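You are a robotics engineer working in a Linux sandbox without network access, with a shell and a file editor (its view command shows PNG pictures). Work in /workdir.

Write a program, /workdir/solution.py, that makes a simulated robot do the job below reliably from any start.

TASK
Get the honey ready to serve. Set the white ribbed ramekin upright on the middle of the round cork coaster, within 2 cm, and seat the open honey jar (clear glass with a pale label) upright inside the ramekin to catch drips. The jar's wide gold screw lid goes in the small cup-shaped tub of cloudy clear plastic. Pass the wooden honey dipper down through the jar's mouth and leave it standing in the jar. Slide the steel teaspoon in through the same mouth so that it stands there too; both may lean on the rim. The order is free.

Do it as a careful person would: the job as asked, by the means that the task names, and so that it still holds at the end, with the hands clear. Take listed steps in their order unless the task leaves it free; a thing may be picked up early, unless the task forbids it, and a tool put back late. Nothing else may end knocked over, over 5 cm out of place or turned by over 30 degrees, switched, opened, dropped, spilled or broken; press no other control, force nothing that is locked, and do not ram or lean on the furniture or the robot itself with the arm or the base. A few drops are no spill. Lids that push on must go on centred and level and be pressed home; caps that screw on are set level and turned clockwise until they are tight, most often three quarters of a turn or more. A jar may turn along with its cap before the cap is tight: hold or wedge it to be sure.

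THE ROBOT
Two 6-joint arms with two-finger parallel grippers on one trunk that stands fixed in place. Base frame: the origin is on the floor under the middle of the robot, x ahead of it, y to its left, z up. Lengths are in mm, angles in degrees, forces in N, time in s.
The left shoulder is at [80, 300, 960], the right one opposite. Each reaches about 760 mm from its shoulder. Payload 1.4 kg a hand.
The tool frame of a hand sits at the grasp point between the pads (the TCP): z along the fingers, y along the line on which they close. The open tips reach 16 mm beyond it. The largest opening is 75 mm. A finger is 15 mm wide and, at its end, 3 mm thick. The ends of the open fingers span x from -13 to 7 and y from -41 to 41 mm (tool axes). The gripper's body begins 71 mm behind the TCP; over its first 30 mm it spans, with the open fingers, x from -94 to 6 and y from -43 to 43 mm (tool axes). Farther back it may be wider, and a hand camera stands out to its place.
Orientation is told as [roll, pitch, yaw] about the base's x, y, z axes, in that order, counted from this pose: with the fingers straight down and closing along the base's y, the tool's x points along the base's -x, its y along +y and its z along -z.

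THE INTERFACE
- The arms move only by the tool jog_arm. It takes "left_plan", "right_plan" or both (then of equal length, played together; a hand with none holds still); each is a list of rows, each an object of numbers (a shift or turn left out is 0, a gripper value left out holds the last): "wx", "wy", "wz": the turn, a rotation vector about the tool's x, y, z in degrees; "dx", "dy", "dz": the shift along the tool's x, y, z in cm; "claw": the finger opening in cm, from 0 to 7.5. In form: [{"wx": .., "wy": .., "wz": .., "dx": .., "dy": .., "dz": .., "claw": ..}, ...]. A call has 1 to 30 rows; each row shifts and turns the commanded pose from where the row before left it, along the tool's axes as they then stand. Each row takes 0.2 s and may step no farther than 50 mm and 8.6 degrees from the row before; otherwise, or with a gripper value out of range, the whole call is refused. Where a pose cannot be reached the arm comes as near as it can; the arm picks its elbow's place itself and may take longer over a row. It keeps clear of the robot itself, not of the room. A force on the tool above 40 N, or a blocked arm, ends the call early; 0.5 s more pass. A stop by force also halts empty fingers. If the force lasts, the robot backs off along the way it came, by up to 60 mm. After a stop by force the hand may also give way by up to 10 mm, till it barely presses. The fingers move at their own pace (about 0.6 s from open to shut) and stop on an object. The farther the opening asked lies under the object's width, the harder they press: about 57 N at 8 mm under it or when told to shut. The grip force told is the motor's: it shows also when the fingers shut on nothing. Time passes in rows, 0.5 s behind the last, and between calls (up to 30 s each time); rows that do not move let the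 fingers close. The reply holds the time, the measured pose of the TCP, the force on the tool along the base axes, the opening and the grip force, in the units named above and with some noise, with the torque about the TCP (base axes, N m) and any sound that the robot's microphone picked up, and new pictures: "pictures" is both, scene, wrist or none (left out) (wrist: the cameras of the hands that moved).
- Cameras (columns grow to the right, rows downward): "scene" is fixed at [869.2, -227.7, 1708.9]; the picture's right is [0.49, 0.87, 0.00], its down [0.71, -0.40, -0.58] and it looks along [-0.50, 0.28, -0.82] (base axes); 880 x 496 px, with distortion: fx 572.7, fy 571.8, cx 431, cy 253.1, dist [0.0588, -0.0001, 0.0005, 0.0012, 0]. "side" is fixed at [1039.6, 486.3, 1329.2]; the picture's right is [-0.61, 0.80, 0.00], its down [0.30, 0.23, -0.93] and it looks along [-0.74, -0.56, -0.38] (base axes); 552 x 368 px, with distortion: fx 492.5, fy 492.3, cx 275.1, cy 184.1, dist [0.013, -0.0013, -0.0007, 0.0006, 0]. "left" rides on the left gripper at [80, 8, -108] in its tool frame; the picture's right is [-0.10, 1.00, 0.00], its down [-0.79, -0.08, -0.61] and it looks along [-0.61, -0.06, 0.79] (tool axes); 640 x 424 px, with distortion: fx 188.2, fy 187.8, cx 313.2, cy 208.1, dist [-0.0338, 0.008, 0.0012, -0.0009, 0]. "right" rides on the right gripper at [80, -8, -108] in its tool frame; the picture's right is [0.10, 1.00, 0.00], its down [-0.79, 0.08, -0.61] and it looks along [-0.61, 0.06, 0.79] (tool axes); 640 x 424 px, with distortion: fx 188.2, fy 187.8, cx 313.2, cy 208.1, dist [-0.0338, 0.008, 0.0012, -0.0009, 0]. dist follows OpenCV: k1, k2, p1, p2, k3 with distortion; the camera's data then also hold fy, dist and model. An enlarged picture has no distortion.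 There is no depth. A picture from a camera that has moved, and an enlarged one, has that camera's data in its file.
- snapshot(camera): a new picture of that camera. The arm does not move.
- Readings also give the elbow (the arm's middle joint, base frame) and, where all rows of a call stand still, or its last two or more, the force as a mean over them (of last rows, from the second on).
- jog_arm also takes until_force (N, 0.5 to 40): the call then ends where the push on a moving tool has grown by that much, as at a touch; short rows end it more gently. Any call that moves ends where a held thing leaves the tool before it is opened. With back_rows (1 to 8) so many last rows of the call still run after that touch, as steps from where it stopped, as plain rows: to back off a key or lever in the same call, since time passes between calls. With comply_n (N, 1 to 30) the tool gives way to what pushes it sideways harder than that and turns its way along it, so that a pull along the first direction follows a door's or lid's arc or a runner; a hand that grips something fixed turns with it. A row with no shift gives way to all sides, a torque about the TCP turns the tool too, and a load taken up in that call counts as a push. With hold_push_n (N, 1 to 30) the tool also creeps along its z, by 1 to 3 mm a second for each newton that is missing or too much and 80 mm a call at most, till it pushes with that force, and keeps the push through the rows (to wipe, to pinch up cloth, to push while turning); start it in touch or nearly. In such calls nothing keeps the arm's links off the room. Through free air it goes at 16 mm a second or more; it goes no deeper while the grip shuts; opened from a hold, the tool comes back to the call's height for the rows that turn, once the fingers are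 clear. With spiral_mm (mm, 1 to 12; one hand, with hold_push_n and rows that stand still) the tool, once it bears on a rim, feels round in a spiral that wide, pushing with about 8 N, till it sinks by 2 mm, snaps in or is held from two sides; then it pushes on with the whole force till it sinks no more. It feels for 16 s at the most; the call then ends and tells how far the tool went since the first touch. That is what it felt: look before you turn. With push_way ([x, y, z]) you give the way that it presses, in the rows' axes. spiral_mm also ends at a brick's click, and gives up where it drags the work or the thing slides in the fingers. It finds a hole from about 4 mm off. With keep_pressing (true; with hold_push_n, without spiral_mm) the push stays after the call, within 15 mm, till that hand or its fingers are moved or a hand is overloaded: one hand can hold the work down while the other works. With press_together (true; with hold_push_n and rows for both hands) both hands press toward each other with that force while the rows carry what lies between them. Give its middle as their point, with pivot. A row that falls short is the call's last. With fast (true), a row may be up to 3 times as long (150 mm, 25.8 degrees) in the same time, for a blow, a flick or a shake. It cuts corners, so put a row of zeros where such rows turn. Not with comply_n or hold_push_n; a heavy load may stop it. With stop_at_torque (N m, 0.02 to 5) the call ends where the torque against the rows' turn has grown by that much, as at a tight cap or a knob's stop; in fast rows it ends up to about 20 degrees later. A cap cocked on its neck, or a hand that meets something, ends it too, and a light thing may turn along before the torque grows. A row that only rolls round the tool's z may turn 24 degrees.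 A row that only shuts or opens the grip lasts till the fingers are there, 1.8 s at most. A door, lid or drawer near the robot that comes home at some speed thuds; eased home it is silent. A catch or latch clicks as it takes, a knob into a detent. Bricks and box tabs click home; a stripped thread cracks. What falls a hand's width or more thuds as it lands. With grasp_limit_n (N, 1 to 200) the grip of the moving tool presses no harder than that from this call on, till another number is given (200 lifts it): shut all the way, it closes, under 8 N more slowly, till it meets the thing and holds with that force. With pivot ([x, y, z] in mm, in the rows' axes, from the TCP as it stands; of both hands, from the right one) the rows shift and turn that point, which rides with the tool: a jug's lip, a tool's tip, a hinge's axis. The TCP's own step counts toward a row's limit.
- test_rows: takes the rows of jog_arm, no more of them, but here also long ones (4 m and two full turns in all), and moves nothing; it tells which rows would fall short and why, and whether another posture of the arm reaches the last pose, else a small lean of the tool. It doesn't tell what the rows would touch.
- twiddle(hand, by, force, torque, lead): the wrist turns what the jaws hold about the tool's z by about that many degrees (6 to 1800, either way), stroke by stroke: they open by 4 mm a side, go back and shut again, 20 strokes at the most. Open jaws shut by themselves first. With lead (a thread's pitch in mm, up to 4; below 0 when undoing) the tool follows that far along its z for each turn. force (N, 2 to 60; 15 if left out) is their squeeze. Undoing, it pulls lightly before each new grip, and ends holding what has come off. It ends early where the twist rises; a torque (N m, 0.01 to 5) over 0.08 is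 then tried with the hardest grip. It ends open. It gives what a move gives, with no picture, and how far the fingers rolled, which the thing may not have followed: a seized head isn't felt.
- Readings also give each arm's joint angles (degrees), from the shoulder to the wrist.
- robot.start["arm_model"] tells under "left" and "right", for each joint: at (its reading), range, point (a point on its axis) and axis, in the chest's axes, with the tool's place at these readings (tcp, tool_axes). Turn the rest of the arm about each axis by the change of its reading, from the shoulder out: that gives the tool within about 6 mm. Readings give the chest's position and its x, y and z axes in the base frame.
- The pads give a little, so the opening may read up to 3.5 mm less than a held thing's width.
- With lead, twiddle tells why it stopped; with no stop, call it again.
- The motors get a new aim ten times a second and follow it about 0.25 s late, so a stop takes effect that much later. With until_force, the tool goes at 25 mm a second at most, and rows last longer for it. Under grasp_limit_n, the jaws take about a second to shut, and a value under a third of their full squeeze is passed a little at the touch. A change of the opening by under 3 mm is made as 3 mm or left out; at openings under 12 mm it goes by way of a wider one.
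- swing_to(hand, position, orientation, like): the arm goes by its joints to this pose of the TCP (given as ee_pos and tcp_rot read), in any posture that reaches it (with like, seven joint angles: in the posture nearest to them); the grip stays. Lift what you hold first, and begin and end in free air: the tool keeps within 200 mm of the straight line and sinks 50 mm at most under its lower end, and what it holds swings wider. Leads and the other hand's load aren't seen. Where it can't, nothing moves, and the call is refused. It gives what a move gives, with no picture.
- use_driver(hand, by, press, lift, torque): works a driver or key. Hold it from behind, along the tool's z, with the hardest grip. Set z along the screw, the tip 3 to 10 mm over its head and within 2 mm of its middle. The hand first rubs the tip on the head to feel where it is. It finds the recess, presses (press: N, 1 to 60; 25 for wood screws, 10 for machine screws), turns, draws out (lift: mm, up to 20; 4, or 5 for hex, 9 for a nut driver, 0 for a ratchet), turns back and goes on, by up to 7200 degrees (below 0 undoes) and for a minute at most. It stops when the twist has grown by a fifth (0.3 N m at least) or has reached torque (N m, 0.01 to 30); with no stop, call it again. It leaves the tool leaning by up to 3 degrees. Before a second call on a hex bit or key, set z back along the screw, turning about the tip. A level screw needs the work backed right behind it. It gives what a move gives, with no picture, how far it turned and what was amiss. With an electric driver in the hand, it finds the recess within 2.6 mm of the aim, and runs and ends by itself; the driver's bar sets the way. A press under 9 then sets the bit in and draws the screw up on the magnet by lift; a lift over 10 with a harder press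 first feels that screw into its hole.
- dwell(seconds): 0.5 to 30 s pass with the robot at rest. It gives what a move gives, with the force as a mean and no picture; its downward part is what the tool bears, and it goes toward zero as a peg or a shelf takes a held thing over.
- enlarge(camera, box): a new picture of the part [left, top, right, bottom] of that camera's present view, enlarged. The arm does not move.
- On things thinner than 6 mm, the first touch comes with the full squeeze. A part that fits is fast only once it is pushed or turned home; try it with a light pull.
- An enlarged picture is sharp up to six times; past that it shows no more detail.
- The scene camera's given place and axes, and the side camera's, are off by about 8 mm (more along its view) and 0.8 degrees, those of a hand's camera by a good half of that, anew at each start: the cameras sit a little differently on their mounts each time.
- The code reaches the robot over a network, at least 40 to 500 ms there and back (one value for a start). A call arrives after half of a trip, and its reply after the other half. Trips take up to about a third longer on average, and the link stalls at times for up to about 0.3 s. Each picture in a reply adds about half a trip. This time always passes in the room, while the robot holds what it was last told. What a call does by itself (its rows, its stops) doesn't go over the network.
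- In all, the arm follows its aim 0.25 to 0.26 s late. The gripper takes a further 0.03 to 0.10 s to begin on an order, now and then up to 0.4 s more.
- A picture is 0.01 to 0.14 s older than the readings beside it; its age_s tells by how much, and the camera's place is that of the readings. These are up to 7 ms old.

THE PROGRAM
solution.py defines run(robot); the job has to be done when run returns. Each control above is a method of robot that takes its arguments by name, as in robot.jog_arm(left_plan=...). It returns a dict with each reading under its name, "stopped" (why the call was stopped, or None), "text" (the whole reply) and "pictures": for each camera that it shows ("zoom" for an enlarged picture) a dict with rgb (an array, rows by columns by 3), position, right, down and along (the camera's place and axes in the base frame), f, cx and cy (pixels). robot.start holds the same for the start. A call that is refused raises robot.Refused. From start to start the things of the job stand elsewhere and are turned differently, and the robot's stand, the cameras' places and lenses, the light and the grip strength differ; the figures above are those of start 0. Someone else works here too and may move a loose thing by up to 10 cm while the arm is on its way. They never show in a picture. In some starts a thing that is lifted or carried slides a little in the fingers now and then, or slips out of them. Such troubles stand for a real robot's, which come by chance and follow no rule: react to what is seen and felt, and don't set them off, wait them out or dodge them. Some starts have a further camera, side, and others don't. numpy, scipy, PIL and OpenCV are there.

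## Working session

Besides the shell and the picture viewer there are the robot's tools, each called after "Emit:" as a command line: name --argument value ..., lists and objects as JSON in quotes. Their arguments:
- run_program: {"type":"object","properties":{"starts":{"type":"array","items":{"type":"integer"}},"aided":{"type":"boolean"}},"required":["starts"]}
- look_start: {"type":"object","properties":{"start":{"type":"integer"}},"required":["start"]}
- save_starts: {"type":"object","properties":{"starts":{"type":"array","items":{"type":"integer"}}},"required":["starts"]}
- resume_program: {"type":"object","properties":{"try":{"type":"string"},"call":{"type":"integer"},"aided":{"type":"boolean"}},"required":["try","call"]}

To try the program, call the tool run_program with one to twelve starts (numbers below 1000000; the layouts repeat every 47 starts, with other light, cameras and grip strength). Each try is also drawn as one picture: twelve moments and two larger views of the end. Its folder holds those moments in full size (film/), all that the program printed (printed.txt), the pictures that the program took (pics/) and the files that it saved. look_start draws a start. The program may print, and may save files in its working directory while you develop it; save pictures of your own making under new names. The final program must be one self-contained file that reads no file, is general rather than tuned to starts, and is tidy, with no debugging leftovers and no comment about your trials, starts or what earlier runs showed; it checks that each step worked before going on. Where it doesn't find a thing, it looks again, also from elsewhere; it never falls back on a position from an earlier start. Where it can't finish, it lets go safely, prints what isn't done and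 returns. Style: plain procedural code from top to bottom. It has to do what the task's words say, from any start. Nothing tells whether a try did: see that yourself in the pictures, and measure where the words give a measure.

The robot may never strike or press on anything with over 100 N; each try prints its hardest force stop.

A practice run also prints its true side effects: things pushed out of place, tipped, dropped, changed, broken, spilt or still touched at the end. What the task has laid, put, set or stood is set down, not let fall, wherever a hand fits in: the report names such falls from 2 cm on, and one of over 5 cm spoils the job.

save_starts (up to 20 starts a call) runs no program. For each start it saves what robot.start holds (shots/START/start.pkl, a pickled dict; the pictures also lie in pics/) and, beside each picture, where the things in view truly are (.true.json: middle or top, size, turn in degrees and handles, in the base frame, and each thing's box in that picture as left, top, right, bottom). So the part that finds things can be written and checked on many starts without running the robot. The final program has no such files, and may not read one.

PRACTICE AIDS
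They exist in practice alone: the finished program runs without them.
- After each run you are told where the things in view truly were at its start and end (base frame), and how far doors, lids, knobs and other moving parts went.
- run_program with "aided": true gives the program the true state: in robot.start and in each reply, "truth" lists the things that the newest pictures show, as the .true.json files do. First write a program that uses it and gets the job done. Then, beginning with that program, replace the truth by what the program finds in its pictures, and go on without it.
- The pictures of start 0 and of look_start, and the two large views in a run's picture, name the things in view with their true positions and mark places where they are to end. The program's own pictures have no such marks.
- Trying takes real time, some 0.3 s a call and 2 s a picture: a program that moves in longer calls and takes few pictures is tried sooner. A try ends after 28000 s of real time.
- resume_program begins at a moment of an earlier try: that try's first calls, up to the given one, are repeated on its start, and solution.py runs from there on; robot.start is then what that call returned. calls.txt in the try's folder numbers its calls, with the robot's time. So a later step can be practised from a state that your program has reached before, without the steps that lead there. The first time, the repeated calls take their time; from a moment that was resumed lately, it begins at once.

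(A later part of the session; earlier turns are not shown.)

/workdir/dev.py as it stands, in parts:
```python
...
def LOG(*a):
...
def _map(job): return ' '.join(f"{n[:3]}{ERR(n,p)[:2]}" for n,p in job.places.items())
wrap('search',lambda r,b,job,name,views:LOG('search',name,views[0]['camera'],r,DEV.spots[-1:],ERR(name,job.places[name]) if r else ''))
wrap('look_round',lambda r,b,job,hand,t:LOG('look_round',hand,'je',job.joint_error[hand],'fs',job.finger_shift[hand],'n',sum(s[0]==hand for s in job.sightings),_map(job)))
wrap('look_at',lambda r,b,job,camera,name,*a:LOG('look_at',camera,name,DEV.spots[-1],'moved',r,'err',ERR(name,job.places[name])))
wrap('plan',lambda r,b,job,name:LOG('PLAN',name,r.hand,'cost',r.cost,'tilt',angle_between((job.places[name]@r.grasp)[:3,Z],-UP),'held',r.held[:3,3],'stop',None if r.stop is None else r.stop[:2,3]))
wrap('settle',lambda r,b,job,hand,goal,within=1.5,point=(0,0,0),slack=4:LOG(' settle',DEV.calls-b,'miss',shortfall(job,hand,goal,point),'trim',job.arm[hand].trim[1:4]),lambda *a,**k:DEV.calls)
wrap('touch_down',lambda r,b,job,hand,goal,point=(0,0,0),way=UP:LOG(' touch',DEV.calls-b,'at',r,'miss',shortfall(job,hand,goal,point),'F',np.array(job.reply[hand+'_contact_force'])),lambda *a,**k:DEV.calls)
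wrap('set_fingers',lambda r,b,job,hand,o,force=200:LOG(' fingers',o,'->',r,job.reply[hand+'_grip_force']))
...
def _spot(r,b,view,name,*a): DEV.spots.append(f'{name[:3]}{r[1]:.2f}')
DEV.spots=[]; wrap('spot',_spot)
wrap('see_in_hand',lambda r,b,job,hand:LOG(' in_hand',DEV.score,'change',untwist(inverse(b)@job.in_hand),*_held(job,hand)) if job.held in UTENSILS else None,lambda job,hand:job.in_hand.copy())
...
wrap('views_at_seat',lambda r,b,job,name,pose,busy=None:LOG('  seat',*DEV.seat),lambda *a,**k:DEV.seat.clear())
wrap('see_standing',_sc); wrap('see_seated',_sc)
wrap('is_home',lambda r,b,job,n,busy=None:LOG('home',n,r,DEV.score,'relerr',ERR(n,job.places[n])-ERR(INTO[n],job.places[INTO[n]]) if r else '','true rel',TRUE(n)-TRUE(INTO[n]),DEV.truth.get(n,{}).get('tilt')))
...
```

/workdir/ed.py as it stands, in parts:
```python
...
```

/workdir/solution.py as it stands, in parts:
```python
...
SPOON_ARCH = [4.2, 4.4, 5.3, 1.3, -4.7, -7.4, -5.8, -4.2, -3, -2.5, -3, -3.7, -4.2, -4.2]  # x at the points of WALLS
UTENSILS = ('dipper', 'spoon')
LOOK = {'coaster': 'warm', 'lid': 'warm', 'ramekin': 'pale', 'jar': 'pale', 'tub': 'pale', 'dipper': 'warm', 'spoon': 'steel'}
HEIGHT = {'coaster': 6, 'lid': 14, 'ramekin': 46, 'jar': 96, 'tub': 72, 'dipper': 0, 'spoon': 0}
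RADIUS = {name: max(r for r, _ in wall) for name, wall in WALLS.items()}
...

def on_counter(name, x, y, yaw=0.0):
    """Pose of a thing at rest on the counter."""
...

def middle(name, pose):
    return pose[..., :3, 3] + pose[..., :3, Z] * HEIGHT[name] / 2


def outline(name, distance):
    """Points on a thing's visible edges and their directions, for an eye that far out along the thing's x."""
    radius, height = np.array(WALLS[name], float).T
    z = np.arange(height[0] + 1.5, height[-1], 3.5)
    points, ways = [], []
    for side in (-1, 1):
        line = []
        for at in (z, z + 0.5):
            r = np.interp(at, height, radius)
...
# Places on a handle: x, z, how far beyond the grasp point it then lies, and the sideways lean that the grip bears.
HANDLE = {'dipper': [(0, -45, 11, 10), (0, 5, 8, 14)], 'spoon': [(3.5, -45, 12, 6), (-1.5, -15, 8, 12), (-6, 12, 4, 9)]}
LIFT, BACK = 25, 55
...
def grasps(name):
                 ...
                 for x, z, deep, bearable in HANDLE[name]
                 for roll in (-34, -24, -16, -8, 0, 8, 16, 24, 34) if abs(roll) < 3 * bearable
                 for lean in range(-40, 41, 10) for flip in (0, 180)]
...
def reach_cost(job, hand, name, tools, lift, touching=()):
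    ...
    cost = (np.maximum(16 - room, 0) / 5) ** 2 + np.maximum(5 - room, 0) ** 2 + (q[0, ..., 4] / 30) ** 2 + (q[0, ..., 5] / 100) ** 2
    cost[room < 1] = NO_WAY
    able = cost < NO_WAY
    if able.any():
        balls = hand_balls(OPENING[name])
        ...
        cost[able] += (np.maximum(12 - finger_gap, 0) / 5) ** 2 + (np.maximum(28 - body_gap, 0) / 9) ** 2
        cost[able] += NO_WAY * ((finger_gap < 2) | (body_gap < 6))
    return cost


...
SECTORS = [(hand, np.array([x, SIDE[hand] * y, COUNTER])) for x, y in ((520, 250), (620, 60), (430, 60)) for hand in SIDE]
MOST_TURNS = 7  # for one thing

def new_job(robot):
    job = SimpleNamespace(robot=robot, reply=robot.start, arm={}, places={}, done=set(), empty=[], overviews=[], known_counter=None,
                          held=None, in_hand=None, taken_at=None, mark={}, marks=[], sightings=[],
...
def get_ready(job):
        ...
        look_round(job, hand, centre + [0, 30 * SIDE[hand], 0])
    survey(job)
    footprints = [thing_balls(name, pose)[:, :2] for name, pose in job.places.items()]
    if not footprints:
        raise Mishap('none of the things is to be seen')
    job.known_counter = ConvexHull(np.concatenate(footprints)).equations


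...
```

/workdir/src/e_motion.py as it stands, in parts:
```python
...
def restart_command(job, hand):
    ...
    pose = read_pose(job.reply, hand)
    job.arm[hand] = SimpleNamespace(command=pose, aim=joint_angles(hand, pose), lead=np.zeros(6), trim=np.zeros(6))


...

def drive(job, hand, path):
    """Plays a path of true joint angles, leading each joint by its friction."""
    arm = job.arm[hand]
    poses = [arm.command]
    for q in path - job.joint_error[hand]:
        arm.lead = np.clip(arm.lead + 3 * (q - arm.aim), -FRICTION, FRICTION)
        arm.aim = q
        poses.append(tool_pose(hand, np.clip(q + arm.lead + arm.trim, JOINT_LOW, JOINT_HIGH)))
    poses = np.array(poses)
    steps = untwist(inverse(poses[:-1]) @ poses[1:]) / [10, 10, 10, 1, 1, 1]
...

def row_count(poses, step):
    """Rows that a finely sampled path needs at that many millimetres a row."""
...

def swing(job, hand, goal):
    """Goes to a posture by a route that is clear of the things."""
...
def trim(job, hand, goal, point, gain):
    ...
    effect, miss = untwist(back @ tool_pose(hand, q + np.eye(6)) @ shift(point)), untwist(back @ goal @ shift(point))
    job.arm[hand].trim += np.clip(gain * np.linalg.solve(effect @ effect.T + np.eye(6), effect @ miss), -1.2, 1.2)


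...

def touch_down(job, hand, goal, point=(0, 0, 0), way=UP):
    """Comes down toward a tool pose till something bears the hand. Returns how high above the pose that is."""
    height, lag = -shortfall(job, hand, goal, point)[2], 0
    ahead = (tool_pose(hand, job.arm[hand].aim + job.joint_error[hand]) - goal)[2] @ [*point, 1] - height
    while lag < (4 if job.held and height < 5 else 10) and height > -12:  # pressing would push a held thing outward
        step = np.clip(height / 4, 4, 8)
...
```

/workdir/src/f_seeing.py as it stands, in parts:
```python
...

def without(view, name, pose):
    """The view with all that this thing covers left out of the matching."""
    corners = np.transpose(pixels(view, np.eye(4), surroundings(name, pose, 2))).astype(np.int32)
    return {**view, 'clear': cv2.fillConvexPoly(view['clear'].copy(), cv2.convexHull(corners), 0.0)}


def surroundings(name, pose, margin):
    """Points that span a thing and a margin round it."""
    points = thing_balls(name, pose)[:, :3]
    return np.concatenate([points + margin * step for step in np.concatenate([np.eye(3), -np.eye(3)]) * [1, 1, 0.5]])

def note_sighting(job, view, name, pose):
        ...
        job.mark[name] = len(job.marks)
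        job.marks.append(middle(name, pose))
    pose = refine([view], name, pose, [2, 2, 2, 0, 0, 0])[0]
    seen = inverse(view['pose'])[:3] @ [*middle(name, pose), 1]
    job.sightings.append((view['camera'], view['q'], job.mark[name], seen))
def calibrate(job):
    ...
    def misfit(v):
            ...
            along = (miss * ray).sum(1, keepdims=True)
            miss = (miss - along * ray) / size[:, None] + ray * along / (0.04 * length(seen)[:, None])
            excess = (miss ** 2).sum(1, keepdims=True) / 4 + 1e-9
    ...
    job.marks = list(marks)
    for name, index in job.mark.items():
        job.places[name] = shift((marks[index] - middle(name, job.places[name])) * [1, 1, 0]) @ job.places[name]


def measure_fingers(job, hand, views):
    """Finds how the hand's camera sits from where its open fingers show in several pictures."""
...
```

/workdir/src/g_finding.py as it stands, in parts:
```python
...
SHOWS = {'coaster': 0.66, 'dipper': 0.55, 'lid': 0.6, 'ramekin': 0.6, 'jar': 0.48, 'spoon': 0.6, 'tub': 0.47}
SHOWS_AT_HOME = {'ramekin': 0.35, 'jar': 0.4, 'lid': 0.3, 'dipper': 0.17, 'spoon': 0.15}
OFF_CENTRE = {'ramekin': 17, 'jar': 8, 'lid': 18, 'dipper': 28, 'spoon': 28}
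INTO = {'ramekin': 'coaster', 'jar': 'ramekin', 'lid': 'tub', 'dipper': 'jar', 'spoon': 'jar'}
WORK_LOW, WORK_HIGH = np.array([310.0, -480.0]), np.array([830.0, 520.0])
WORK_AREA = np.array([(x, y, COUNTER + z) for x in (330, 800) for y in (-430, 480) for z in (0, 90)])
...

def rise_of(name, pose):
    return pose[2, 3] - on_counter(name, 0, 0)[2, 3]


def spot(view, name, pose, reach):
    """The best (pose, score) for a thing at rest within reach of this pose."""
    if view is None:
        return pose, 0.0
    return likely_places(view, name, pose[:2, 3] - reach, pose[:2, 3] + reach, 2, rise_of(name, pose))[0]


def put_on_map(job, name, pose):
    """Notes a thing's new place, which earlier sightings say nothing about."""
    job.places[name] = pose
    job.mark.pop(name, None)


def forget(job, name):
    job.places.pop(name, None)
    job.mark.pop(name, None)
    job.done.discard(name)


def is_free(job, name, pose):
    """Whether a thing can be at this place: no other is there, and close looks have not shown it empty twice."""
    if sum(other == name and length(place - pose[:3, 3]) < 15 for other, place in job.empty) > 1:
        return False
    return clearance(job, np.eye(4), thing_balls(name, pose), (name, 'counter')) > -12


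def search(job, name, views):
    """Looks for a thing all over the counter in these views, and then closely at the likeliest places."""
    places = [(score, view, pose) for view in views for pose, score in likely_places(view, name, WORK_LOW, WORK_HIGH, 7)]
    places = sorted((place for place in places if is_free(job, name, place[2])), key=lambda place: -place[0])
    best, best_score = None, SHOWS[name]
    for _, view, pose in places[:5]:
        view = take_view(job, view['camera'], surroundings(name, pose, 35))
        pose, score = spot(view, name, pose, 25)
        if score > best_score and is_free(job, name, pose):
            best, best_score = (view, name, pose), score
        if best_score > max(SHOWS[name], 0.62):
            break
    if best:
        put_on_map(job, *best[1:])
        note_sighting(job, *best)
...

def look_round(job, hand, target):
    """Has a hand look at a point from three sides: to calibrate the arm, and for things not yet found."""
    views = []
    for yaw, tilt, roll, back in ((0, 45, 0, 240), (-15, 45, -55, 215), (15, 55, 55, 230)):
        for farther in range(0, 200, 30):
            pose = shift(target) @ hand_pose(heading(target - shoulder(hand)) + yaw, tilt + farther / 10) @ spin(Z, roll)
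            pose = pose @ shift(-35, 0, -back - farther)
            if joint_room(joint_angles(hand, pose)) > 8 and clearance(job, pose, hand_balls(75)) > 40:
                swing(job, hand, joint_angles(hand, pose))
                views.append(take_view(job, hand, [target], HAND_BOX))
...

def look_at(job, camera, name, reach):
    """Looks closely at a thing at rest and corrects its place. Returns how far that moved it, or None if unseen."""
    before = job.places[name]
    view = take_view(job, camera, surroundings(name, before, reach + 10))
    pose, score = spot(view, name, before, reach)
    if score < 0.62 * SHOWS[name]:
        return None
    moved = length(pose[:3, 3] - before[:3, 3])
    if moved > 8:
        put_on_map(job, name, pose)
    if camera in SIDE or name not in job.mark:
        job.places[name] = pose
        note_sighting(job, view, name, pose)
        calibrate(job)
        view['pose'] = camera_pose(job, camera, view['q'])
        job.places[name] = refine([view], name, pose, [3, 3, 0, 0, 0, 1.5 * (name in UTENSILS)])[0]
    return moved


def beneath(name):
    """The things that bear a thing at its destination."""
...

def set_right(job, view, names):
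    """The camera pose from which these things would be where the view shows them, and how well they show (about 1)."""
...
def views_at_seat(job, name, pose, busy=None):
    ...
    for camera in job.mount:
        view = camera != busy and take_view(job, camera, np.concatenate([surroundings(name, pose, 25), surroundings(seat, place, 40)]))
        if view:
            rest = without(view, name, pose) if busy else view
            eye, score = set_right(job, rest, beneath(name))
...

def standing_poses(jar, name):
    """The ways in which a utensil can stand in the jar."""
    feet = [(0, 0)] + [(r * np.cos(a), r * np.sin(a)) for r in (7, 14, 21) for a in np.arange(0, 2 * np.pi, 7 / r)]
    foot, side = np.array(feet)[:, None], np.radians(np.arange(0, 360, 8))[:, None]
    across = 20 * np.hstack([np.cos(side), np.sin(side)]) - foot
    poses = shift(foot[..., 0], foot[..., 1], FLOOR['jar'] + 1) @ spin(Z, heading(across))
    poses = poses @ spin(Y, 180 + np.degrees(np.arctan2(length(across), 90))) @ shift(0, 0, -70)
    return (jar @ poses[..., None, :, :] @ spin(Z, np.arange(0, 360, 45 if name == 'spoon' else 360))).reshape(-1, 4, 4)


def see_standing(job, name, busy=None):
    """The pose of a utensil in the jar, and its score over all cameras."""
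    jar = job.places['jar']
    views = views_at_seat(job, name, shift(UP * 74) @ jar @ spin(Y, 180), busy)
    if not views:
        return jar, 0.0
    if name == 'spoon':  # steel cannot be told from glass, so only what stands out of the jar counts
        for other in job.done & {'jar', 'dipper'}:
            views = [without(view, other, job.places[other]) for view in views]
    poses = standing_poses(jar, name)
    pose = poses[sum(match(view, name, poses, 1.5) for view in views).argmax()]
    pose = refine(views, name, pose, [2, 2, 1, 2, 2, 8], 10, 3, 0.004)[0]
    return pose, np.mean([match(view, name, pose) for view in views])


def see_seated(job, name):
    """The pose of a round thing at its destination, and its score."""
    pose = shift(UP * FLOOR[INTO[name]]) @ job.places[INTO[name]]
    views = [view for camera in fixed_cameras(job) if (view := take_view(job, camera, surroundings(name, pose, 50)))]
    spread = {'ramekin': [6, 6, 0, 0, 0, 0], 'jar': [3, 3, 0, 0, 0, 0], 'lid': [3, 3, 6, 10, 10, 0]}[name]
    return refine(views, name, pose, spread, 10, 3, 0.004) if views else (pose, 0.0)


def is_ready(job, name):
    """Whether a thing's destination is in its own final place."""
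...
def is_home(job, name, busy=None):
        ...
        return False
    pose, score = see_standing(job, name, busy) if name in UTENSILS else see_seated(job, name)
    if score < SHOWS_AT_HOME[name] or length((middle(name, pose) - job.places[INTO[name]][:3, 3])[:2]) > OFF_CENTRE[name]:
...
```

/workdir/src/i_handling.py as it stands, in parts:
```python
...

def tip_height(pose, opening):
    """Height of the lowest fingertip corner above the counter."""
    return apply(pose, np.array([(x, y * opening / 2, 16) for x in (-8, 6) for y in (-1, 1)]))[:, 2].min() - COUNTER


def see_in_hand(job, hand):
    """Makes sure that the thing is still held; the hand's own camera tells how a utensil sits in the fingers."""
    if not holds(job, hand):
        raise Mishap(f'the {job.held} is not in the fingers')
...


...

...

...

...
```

```bash
cd /workdir; cp -r src src_026; python3 - <<'E'
from ed import sub
# ---- shapes
sub('b','''def middle(name, pose):
    return pose[..., :3, 3] + pose[..., :3, Z] * HEIGHT[name] / 2
''','''def middle(name, pose):
    return pose[..., :3, 3] + pose[..., :3, Z] * HEIGHT[name] / 2


def at_rest(name, pose):
    """The pose at rest on the counter that is nearest to this one."""
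    return on_counter(name, *middle(name, pose)[:2], heading(pose[:3, Z]) * (name in UTENSILS))


def rise_of(name, pose):
    return (middle(name, pose) - middle(name, at_rest(name, pose)))[2]
''')
sub('g','''def rise_of(name, pose):
    return pose[2, 3] - on_counter(name, 0, 0)[2, 3]


''','')
# ---- motion
sub('e','''    job.arm[hand] = SimpleNamespace(command=pose, aim=joint_angles(hand, pose), lead=np.zeros(6), trim=np.zeros(6))
''','''    q = joint_angles(hand, pose)
    job.arm[hand] = SimpleNamespace(command=pose, aim=q, sent=q, lead=np.zeros(6), trim=np.zeros(6))
''')
sub('e','''        arm.aim = q
        poses.append(tool_pose(hand, np.clip(q + arm.lead + arm.trim, JOINT_LOW, JOINT_HIGH)))
''','''        span = np.array([arm.sent, np.clip(q + arm.lead + arm.trim, JOINT_LOW, JOINT_HIGH)])
        poses.extend(tool_pose(hand, np.linspace(*span, row_count(tool_pose(hand, span), 38) + 1)[1:]))
        arm.aim, arm.sent = q, span[1]
''')
s=open('src/e_motion.py').read()
a=s.index('def row_count'); b=s.index('def swing'); rc=s[a:b]; s=s[:a]+s[b:]; a=s.index('def drive'); s=s[:a]+rc+s[a:]
open('src/e_motion.py','w').write(s)
sub('e','''    job.arm[hand].trim += np.clip(gain * np.linalg.solve(effect @ effect.T + np.eye(6), effect @ miss), -1.2, 1.2)
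''','''    arm = job.arm[hand]
    effect[((arm.sent <= JOINT_LOW) & (effect @ miss < 0)) | ((arm.sent >= JOINT_HIGH) & (effect @ miss > 0))] = 0
    arm.trim = np.clip(arm.trim + np.clip(gain * np.linalg.solve(effect @ effect.T + np.eye(6), effect @ miss), -1.2, 1.2), -4, 4)
''')
sub('e','def touch_down(job, hand, goal, point=(0, 0, 0), way=UP):\n    """Comes down toward a tool pose till something bears the hand. Returns how high above the pose that is."""',
'def touch_down(job, hand, goal, point=(0, 0, 0), way=UP, lowest=-14):\n    """Comes down toward a tool pose till something bears the hand. Returns how high above the pose it ends."""')
sub('e',"and height > -12:","and height > lowest:")
# ---- seeing
s=open('src/f_seeing.py').read()
a=s.index('def without'); b=s.index('def surroundings')
s=s[:a]+'''def without(view, name, pose):
    """The view with all that this thing covers left out of the matching."""
    clear = view['clear'].copy()
    for r, low, high in SOLIDS[name]:
        rims = [((r + 2) * np.cos(a), (r + 2) * np.sin(a), z) for z in (low - 1, high + 1) for a in np.arange(12) * np.pi / 6]
        cv2.fillConvexPoly(clear, cv2.convexHull(np.transpose(pixels(view, pose, rims)).astype(np.int32)), 0.0)
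    return {**view, 'clear': clear}


'''+s[b:]
open('src/f_seeing.py','w').write(s)
sub('f','''        job.marks.append(middle(name, pose))
    pose = refine([view], name, pose, [2, 2, 2, 0, 0, 0])[0]
''','''        job.marks.append(middle(name, job.places[name]))
''')
sub('f','(0.04 * length(seen)[:, None])','(0.025 * length(seen)[:, None])')
sub('f','''    for name, index in job.mark.items():
        job.places[name] = shift((marks[index] - middle(name, job.places[name])) * [1, 1, 0]) @ job.places[name]
''','''    for name, index in job.mark.items():
        move = shift((marks[index] - middle(name, job.places[name])) * [1, 1, 0])
        for thing in [name] + [other for other in job.done if name in beneath(other)]:
            job.places[thing] = move @ job.places[thing]
''')
# ---- finding
s=open('src/g_finding.py').read()
a=s.index('def spot'); b=s.index('def look_round')
s=s[:a]+'''def spot(view, name, pose, reach):
    """The best (pose, score) for a thing at rest within reach of this pose."""
    if view is None:
        return pose, 0.0
    return likely_places(view, name, pose[:2, 3] - reach, pose[:2, 3] + reach, 2, rise_of(name, pose))[0]


def sight(view, name, pose, reach):
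    """Like spot. A hand's height is not known well, so its camera tells how far away a thing is by the thing's size."""
    if view is None or view['camera'] not in SIDE:
        return spot(view, name, pose, reach)
    fits = []
    for rise in (-12, 0, 12):
        near = spot(view, name, shift(UP * rise) @ pose, reach)[0]
        ray = middle(name, near) - view['pose'][:3, 3]
        about = shift(middle(name, near)) @ hand_pose(heading(ray), angle_between(ray, -UP))
        fits.append(refine([view], name, near, [1.5, 1.5, 0.03 * length(ray), 0, 0, 0], 10, 1, 0.002, about))
    return max(fits, key=lambda fit: fit[1])


def put_on_map(job, name, pose):
    """Notes a thing's new place, which earlier sightings say nothing about."""
    job.places[name] = pose
    job.mark.pop(name, None)


def forget(job, name):
    job.places.pop(name, None)
    job.mark.pop(name, None)
    job.done.discard(name)


def deny(job, name, why):
    """Notes that a hand has not found a thing at its place."""
    job.denied.append((name, job.places[name][:3, 3]))
    forget(job, name)
    raise Mishap(why)


def doubt(job, name, pose, weak):
    """What speaks against a thing being here: another is here, or a hand found none. Weak finds count on known counter only."""
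    taken = clearance(job, np.eye(4), thing_balls(name, pose), (name, 'counter')) < -12
    outside = weak and overhang(job, pose[:3, 3]) > 40
    return taken + outside + 0.08 * sum(other == name and length(place - pose[:3, 3]) < 15 for other, place in job.denied)


def search(job, name, views, weak=False):
    """Looks for a thing all over the counter in these views, and then closely at the likeliest places."""
    places = [(score - doubt(job, name, pose, weak), view, pose)
              for view in views for pose, score in likely_places(view, name, WORK_LOW, WORK_HIGH, 7)]
    best, best_score = None, SHOWS[name] * (0.65 if weak else 1)
    for _, view, pose in sorted((place for place in places if place[0] > 0), key=lambda place: -place[0])[:5]:
        view = take_view(job, view['camera'], surroundings(name, pose, 35))
        pose, score = spot(view, name, pose, 25)
        score -= doubt(job, name, pose, weak)
        if score > best_score:
            best, best_score = (view, name, pose), score
        if best_score > max(SHOWS[name], 0.62):
            break
    if best:
        put_on_map(job, *best[1:])
        note_sighting(job, *best)
    return best is not None


def sight_all(job, view, reach):
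    """Notes where a view shows each thing that is on the map."""
    for name in job.mark:
        pose, score = sight(view, name, job.places[name], reach)
        if score > 0.9 * SHOWS[name]:
            note_sighting(job, view, name, pose)
    if job.sightings:
        calibrate(job)


'''+s[b:]
a=s.index('def look_at'); b=s.index('def beneath')
s=s[:a]+'''def look_at(job, camera, name, reach):
    """Looks closely at a thing at rest and corrects its place. Returns its pose as this camera has it, or None."""
    view = take_view(job, camera, surroundings(name, job.places[name], reach + 10))
    seen, score = sight(view, name, job.places[name], reach)
    if score < (0.75 if camera in SIDE else 0.62) * SHOWS[name]:
        return None
    if length((seen - job.places[name])[:2, 3]) > (28 if camera in SIDE else 8):
        put_on_map(job, name, at_rest(name, seen))
    if camera in SIDE or name not in job.mark:
        job.places[name] = at_rest(name, seen)
        note_sighting(job, view, name, seen)
        calibrate(job)
        seen = camera_pose(job, camera, view['q']) @ inverse(view['pose']) @ seen
    return shift(UP * rise_of(name, seen)) @ at_rest(name, seen)


'''+s[b:]
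a=s.index('def beneath'); b=s.index('def set_right'); ben=s[a:b]; s=s[:a]+s[b:]
s=s.replace("rest = without(view, name, pose) if busy else view","rest = without(view, name, pose)")
s=s.replace("surroundings(name, pose, 25), surroundings(seat, place, 40)","surroundings(name, pose, 40), surroundings(seat, place, 40)")
s=s.replace("INTO = {'ramekin': 'coaster', 'jar': 'ramekin', 'lid': 'tub', 'dipper': 'jar', 'spoon': 'jar'}\n","")
a=s.index('def standing_poses'); b=s.index('def is_ready')
s=s[:a]+'''def standing_poses(jar, name):
    """The ways in which a utensil can stand in the jar."""
    radii, rim, tip = ((8, 16, 23, 29), 22, spin(Y, 3.5) @ shift(4.2, 0, 0)) if name == 'spoon' else ((7, 14, 21), 20, np.eye(4))
    feet = [(0, 0)] + [(r * np.cos(a), r * np.sin(a)) for r in radii for a in np.arange(0, 2 * np.pi, 7.5 / r)]
    foot, side = np.array(feet)[:, None], np.radians(np.arange(0, 360, 8))[:, None]
    across = rim * np.hstack([np.cos(side), np.sin(side)]) - foot
    poses = shift(foot[..., 0], foot[..., 1], FLOOR['jar'] + 1) @ spin(Z, heading(across))
    poses = poses @ spin(Y, 180 + np.degrees(np.arctan2(length(across), 90)))
    poses = poses[..., None, :, :] @ spin(Z, np.arange(0, 360, 45 if name == 'spoon' else 360))
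    return (jar @ poses @ tip @ shift(0, 0, -70)).reshape(-1, 4, 4)


def see_at_home(job, name, busy):
    """The pose at its destination that fits a thing best, and its score."""
    seat = job.places[INTO[name]]
    pose = shift(UP * FLOOR[INTO[name]]) @ seat @ (shift(UP * 70) @ spin(Y, 180) if name in UTENSILS else np.eye(4))
    views = views_at_seat(job, name, pose, busy)
    if not views:
        return pose, 0.0
    if name not in UTENSILS:
        spread = {'ramekin': [6, 6, 0, 0, 0, 0], 'jar': [3, 3, 0, 0, 0, 0], 'lid': [3, 3, 6, 10, 10, 0]}[name]
        return refine(views, name, pose, spread, 10, 3, 0.004)
    for other in job.done & {'ramekin', 'dipper'} if name == 'spoon' else ():  # their edges could be taken for its own
        views = [without(view, other, job.places[other]) for view in views]
    poses = standing_poses(seat, name)
    pose = poses[sum(match(view, name, poses, 1.5) for view in views).argmax()]
    pose = refine(views, name, pose, [2, 2, 1, 2, 2, 8], 10, 3, 0.004)[0]
    return pose, np.mean([match(view, name, pose) for view in views])


'''+s[b:]
s=s.replace("pose, score = see_standing(job, name, busy) if name in UTENSILS else see_seated(job, name)","pose, score = see_at_home(job, name, busy)")
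s=s.replace("'dipper': 0.17, 'spoon': 0.15}","'dipper': 0.15, 'spoon': 0.25}").replace("'jar': 8, 'lid': 18","'jar': 9, 'lid': 18")
open('src/g_finding.py','w').write(s)
sub('b',"UTENSILS = ('dipper', 'spoon')\n","UTENSILS = ('dipper', 'spoon')\nINTO = {'ramekin': 'coaster', 'jar': 'ramekin', 'lid': 'tub', 'dipper': 'jar', 'spoon': 'jar'}\n")
sub('b',"def on_counter(",ben+"def on_counter(")
# ---- planning
sub('h',"'spoon': [(3.5, -45, 12, 6),","'spoon': [(3.5, -45, 12, 2.7),")
sub('h',"for roll in (-34, -24, -16, -8, 0, 8, 16, 24, 34) if","for roll in (-34, -24, -16, -8, -4, 0, 4, 8, 16, 24, 34) if")
sub('h','''    cost[room < 1] = NO_WAY
    able = cost < NO_WAY
''','''    able = room > -4
''')
sub('h','''        cost[able] += NO_WAY * ((finger_gap < 2) | (body_gap < 6))
    return cost
''','''        cost[able] += 3 * np.maximum(4 - finger_gap, 0) ** 2 + 3 * np.maximum(10 - body_gap, 0) ** 2
    return cost + NO_WAY * (~able | (cost > 120))
''')
# ---- handling
s=open('src/i_handling.py').read()
a=s.index('def tip_height'); b=s.index('def let_go')
s=s[:a]+'''def tip_height(pose, opening):
    """Height of the lowest fingertip corner above the counter."""
    return apply(pose, np.array([(x, y * opening / 2, 16) for x in (-8, 6) for y in (-1, 1)]))[:, 2].min() - COUNTER


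def see_in_hand(job, hand):
    """Makes sure that the thing is still held; the hand's own camera tells how a utensil sits in the fingers."""
    if not holds(job, hand):
        raise Mishap(f'the {job.held} is not in the fingers')
    if job.held in UTENSILS:
        pose = tool(job, hand)
        view, pinch = take_view(job, hand, surroundings(job.held, pose @ job.in_hand, 40)), pose @ shift(FINGERTIPS)
        flipped = job.held == 'spoon' and job.reply[hand + '_width'] < 3.2 and abs(job.in_hand[1, Y]) > 0.7
        rolls = twist(np.outer([-90, 90] if flipped else [0], [0, 0, 0, *job.in_hand[:3, Z]]))
        slips = spin(Y, np.arange(-90, 91, 3.0))[:, None] @ shift(np.arange(-20, 21, 4.0)[:, None] * job.in_hand[:3, Z])
        poses = pinch @ (slips[..., None, :, :] @ rolls).reshape(-1, 4, 4) @ shift(-FINGERTIPS) @ job.in_hand
        guesses = pose @ job.in_hand, poses[match(view, job.held, poses, 2).argmax()]
        seen, score = max((refine([view], job.held, guess, [4, 1.5, 3, 5, 4, 3], 10, 2, 0.004, pinch) for guess in guesses),
                          key=lambda fit: fit[1])
        if score > 0.6:
            job.in_hand = inverse(pose) @ seen


def sight_target(job, step):
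    """Brings the hand up to a thing. Returns the thing's pose as the hand's own camera has it."""
    name, hand, back, place = step.name, step.hand, BACK, job.places[step.name]
    steeper = max(angle_between((place @ step.grasp)[:3, Z], -UP) - 52, 0)  # so that the camera looks down on it
    for _ in range(4):
        travel(job, hand, place @ step.grasp @ spin(Y, steeper) @ shift(0, 0, -back))
        seen = look_at(job, hand, name, 40)
        if seen is None and back > BACK:
            deny(job, name, f'the {name} is no longer where it was')
        if seen is None:
            back += 45
            continue
        moved, place = length((seen - place)[:3, 3]), seen
        if moved > 32:
            raise Mishap(f'the {name} has moved')
        if moved < 10:
            break
    if steeper or back > BACK:
        settle(job, hand, place @ step.grasp @ shift(0, 0, -BACK), 4)
    return place


def pick_up(job, step):
    name, hand = step.name, step.hand
    set_fingers(job, hand, OPENING[name])
    place = sight_target(job, step)
    goal = place @ step.grasp
    if name in ('ramekin', 'jar'):
        settle(job, hand, goal @ shift(0, 0, -35), 2.5)
        settle(job, hand, goal, 2.0, slack=2.5)
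    else:  # flat things are taken with the fingertips on the counter
        goal = shift(UP * (rise_of(name, place) - tip_height(goal, OPENING[name]))) @ goal
        settle(job, hand, shift(UP * 22) @ goal, 1.5, FINGERTIPS)
        height = touch_down(job, hand, goal, FINGERTIPS)
        if height > 10:
            raise Mishap(f'the fingers met something above the {name}')
        place = shift(UP * height) @ place
        if name == 'spoon':  # the tips of a leaning hand rise as they close, and the handle is thin
            set_fingers(job, hand, 14)
            touch_down(job, hand, shift(UP * (height - 2)) @ goal, FINGERTIPS, press=4)
    set_fingers(job, hand, 0, GRIP_FORCE[name])
    job.held, job.taken_at = name, tool(job, hand)
    job.in_hand = inverse(job.taken_at) @ place
    if not holds(job, hand):
        deny(job, name, f'the fingers missed the {name}')
    settle(job, hand, shift(UP * LIFT) @ job.taken_at, 6)
    see_in_hand(job, hand)


'''+s[b:]
open('src/i_handling.py','w').write(s)
sub('i',"    put_on_map(job, name, on_counter(name, *job.places[name][:2, 3], heading(job.places[name][:3, Z]) * (name in UTENSILS)))","    put_on_map(job, name, at_rest(name, job.places[name]))")
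sub('e',"way=UP, lowest=-14):","way=UP, lowest=-14, press=10):")
sub('e',"(4 if job.held and height < 5 else 10)","(4 if job.held and height < 5 else press)")
sub('i',"height = touch_down(job, hand, goal, nose, way)","height = touch_down(job, hand, goal, nose, way, -2 if name in UTENSILS else 2)")
sub('i','''    if cost.min() >= NO_WAY:
        raise Mishap(f'the {name} cannot be brought to its place as it is held')
    pose = poses[cost.argmin()]
    if name not in UTENSILS:
        return pose, UP
    tip,''','''    pose, way = poses[cost.argmin()], UP
    if name in UTENSILS:
        pose, way = way_into_jar(job, hand, pose)
    if goal_cost(job, hand, name, pose[None], held[None]).min() >= NO_WAY:
        raise Mishap(f'the {name} cannot be brought to its place as it is held')
    return pose, way


def way_into_jar(job, hand, pose):
    """A utensil's pose near this one, and the slope of the way to it, that keep it clearest of the glass and the other."""
    name, held = job.held, inverse(job.in_hand)
    tip,''')
sub('i',"awkward = reach_cost(job, hand, name, end @ held, HOVER[name])","awkward = reach_cost(job, hand, name, end @ held, HOVER[name]) % NO_WAY")
# ---- job
sub('j',"empty=[]","denied=[]")
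sub('j',"MOST_TURNS = 7","MOST_TURNS = 12")
sub('j','''    survey(job)
    footprints = [thing_balls(name, pose)[:, :2] for name, pose in job.places.items()]
    if not footprints:
        raise Mishap('none of the things is to be seen')
    job.known_counter = ConvexHull(np.concatenate(footprints)).equations
''','''    survey(job)
''')
sub('j','''            look_round(job, hand, target)
''','''            look_round(job, hand, target)
    if job.known_counter is None:
        if not job.places:
            raise Mishap('none of the things is to be seen')
        job.known_counter = ConvexHull(np.concatenate([thing_balls(*thing)[:, :2] for thing in job.places.items()])).equations
    for name in SHOWS:
        if name not in job.places:
            search(job, name, job.overviews, weak=True)
''')
s=open('dev.py').read()
s=s.replace("wrap('see_standing',_sc); wrap('see_seated',_sc)","wrap('see_at_home',_sc)")
s=s.replace("lambda r,b,job,name,views:LOG('search',name,","lambda r,b,job,name,views,weak=False:LOG('search',name,weak*'WEAK',")
s=s.replace("""DEV.spots[-1],'moved',r,'err',ERR(name,job.places[name])))""","""DEV.spots[-1],'seen-map',None if r is None else (r-job.places[name])[:3,3],'err',ERR(name,job.places[name])))""")
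s=s.replace("wrap('spot',_spot)","wrap('spot',_spot); wrap('sight',_spot)")
s=s.replace("lambda r,b,job,hand,goal,point=(0,0,0),way=UP:LOG(' touch'","lambda r,b,job,hand,goal,point=(0,0,0),*a,**k:LOG(' touch'")
open('dev.py','w').write(s)
E
./mk.sh; python3 -c "import solution"; grep -n "empty\|is_free" solution.py; grep -n "job.held" src/i_handling.py | head -40
```

```text
15:    return job.held is not None and HELD_WIDTH[job.held][0] < job.reply[hand + '_width'] < HELD_WIDTH[job.held][1]
26:        raise Mishap(f'the {job.held} is not in the fingers')
27:    if job.held in UTENSILS:
29:        view, pinch = take_view(job, hand, surroundings(job.held, pose @ job.in_hand, 40)), pose @ shift(FINGERTIPS)
30:        flipped = job.held == 'spoon' and job.reply[hand + '_width'] < 3.2 and abs(job.in_hand[1, Y]) > 0.7
34:        guesses = pose @ job.in_hand, poses[match(view, job.held, poses, 2).argmax()]
35:        seen, score = max((refine([view], job.held, guess, [4, 1.5, 3, 5, 4, 3], 10, 2, 0.004, pinch) for guess in guesses),
82:    job.held, job.taken_at = name, tool(job, hand)
93:    if job.held in job.places:
94:        put_on_map(job, job.held, tool(job, hand) @ job.in_hand)
95:    job.held = None
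107:    name = job.held
116:    name, pose = job.held, tool(job, hand) @ job.in_hand
127:    name, held = job.held, inverse(job.in_hand)
140:    name, held = job.held, inverse(job.in_hand)
162:    return (pose - tool(job, hand) @ job.in_hand)[:3] @ NOSE[job.held]
167:    name, planned = job.held, job.in_hand
182:    name = job.held
198:    name = job.held
218:                let_go(job, hand, OPENING[job.held])
219:            elif job.held:
220:                forget(job, job.held)
221:                set_fingers(job, hand, OPENING[job.held])
222:                job.held = None
```

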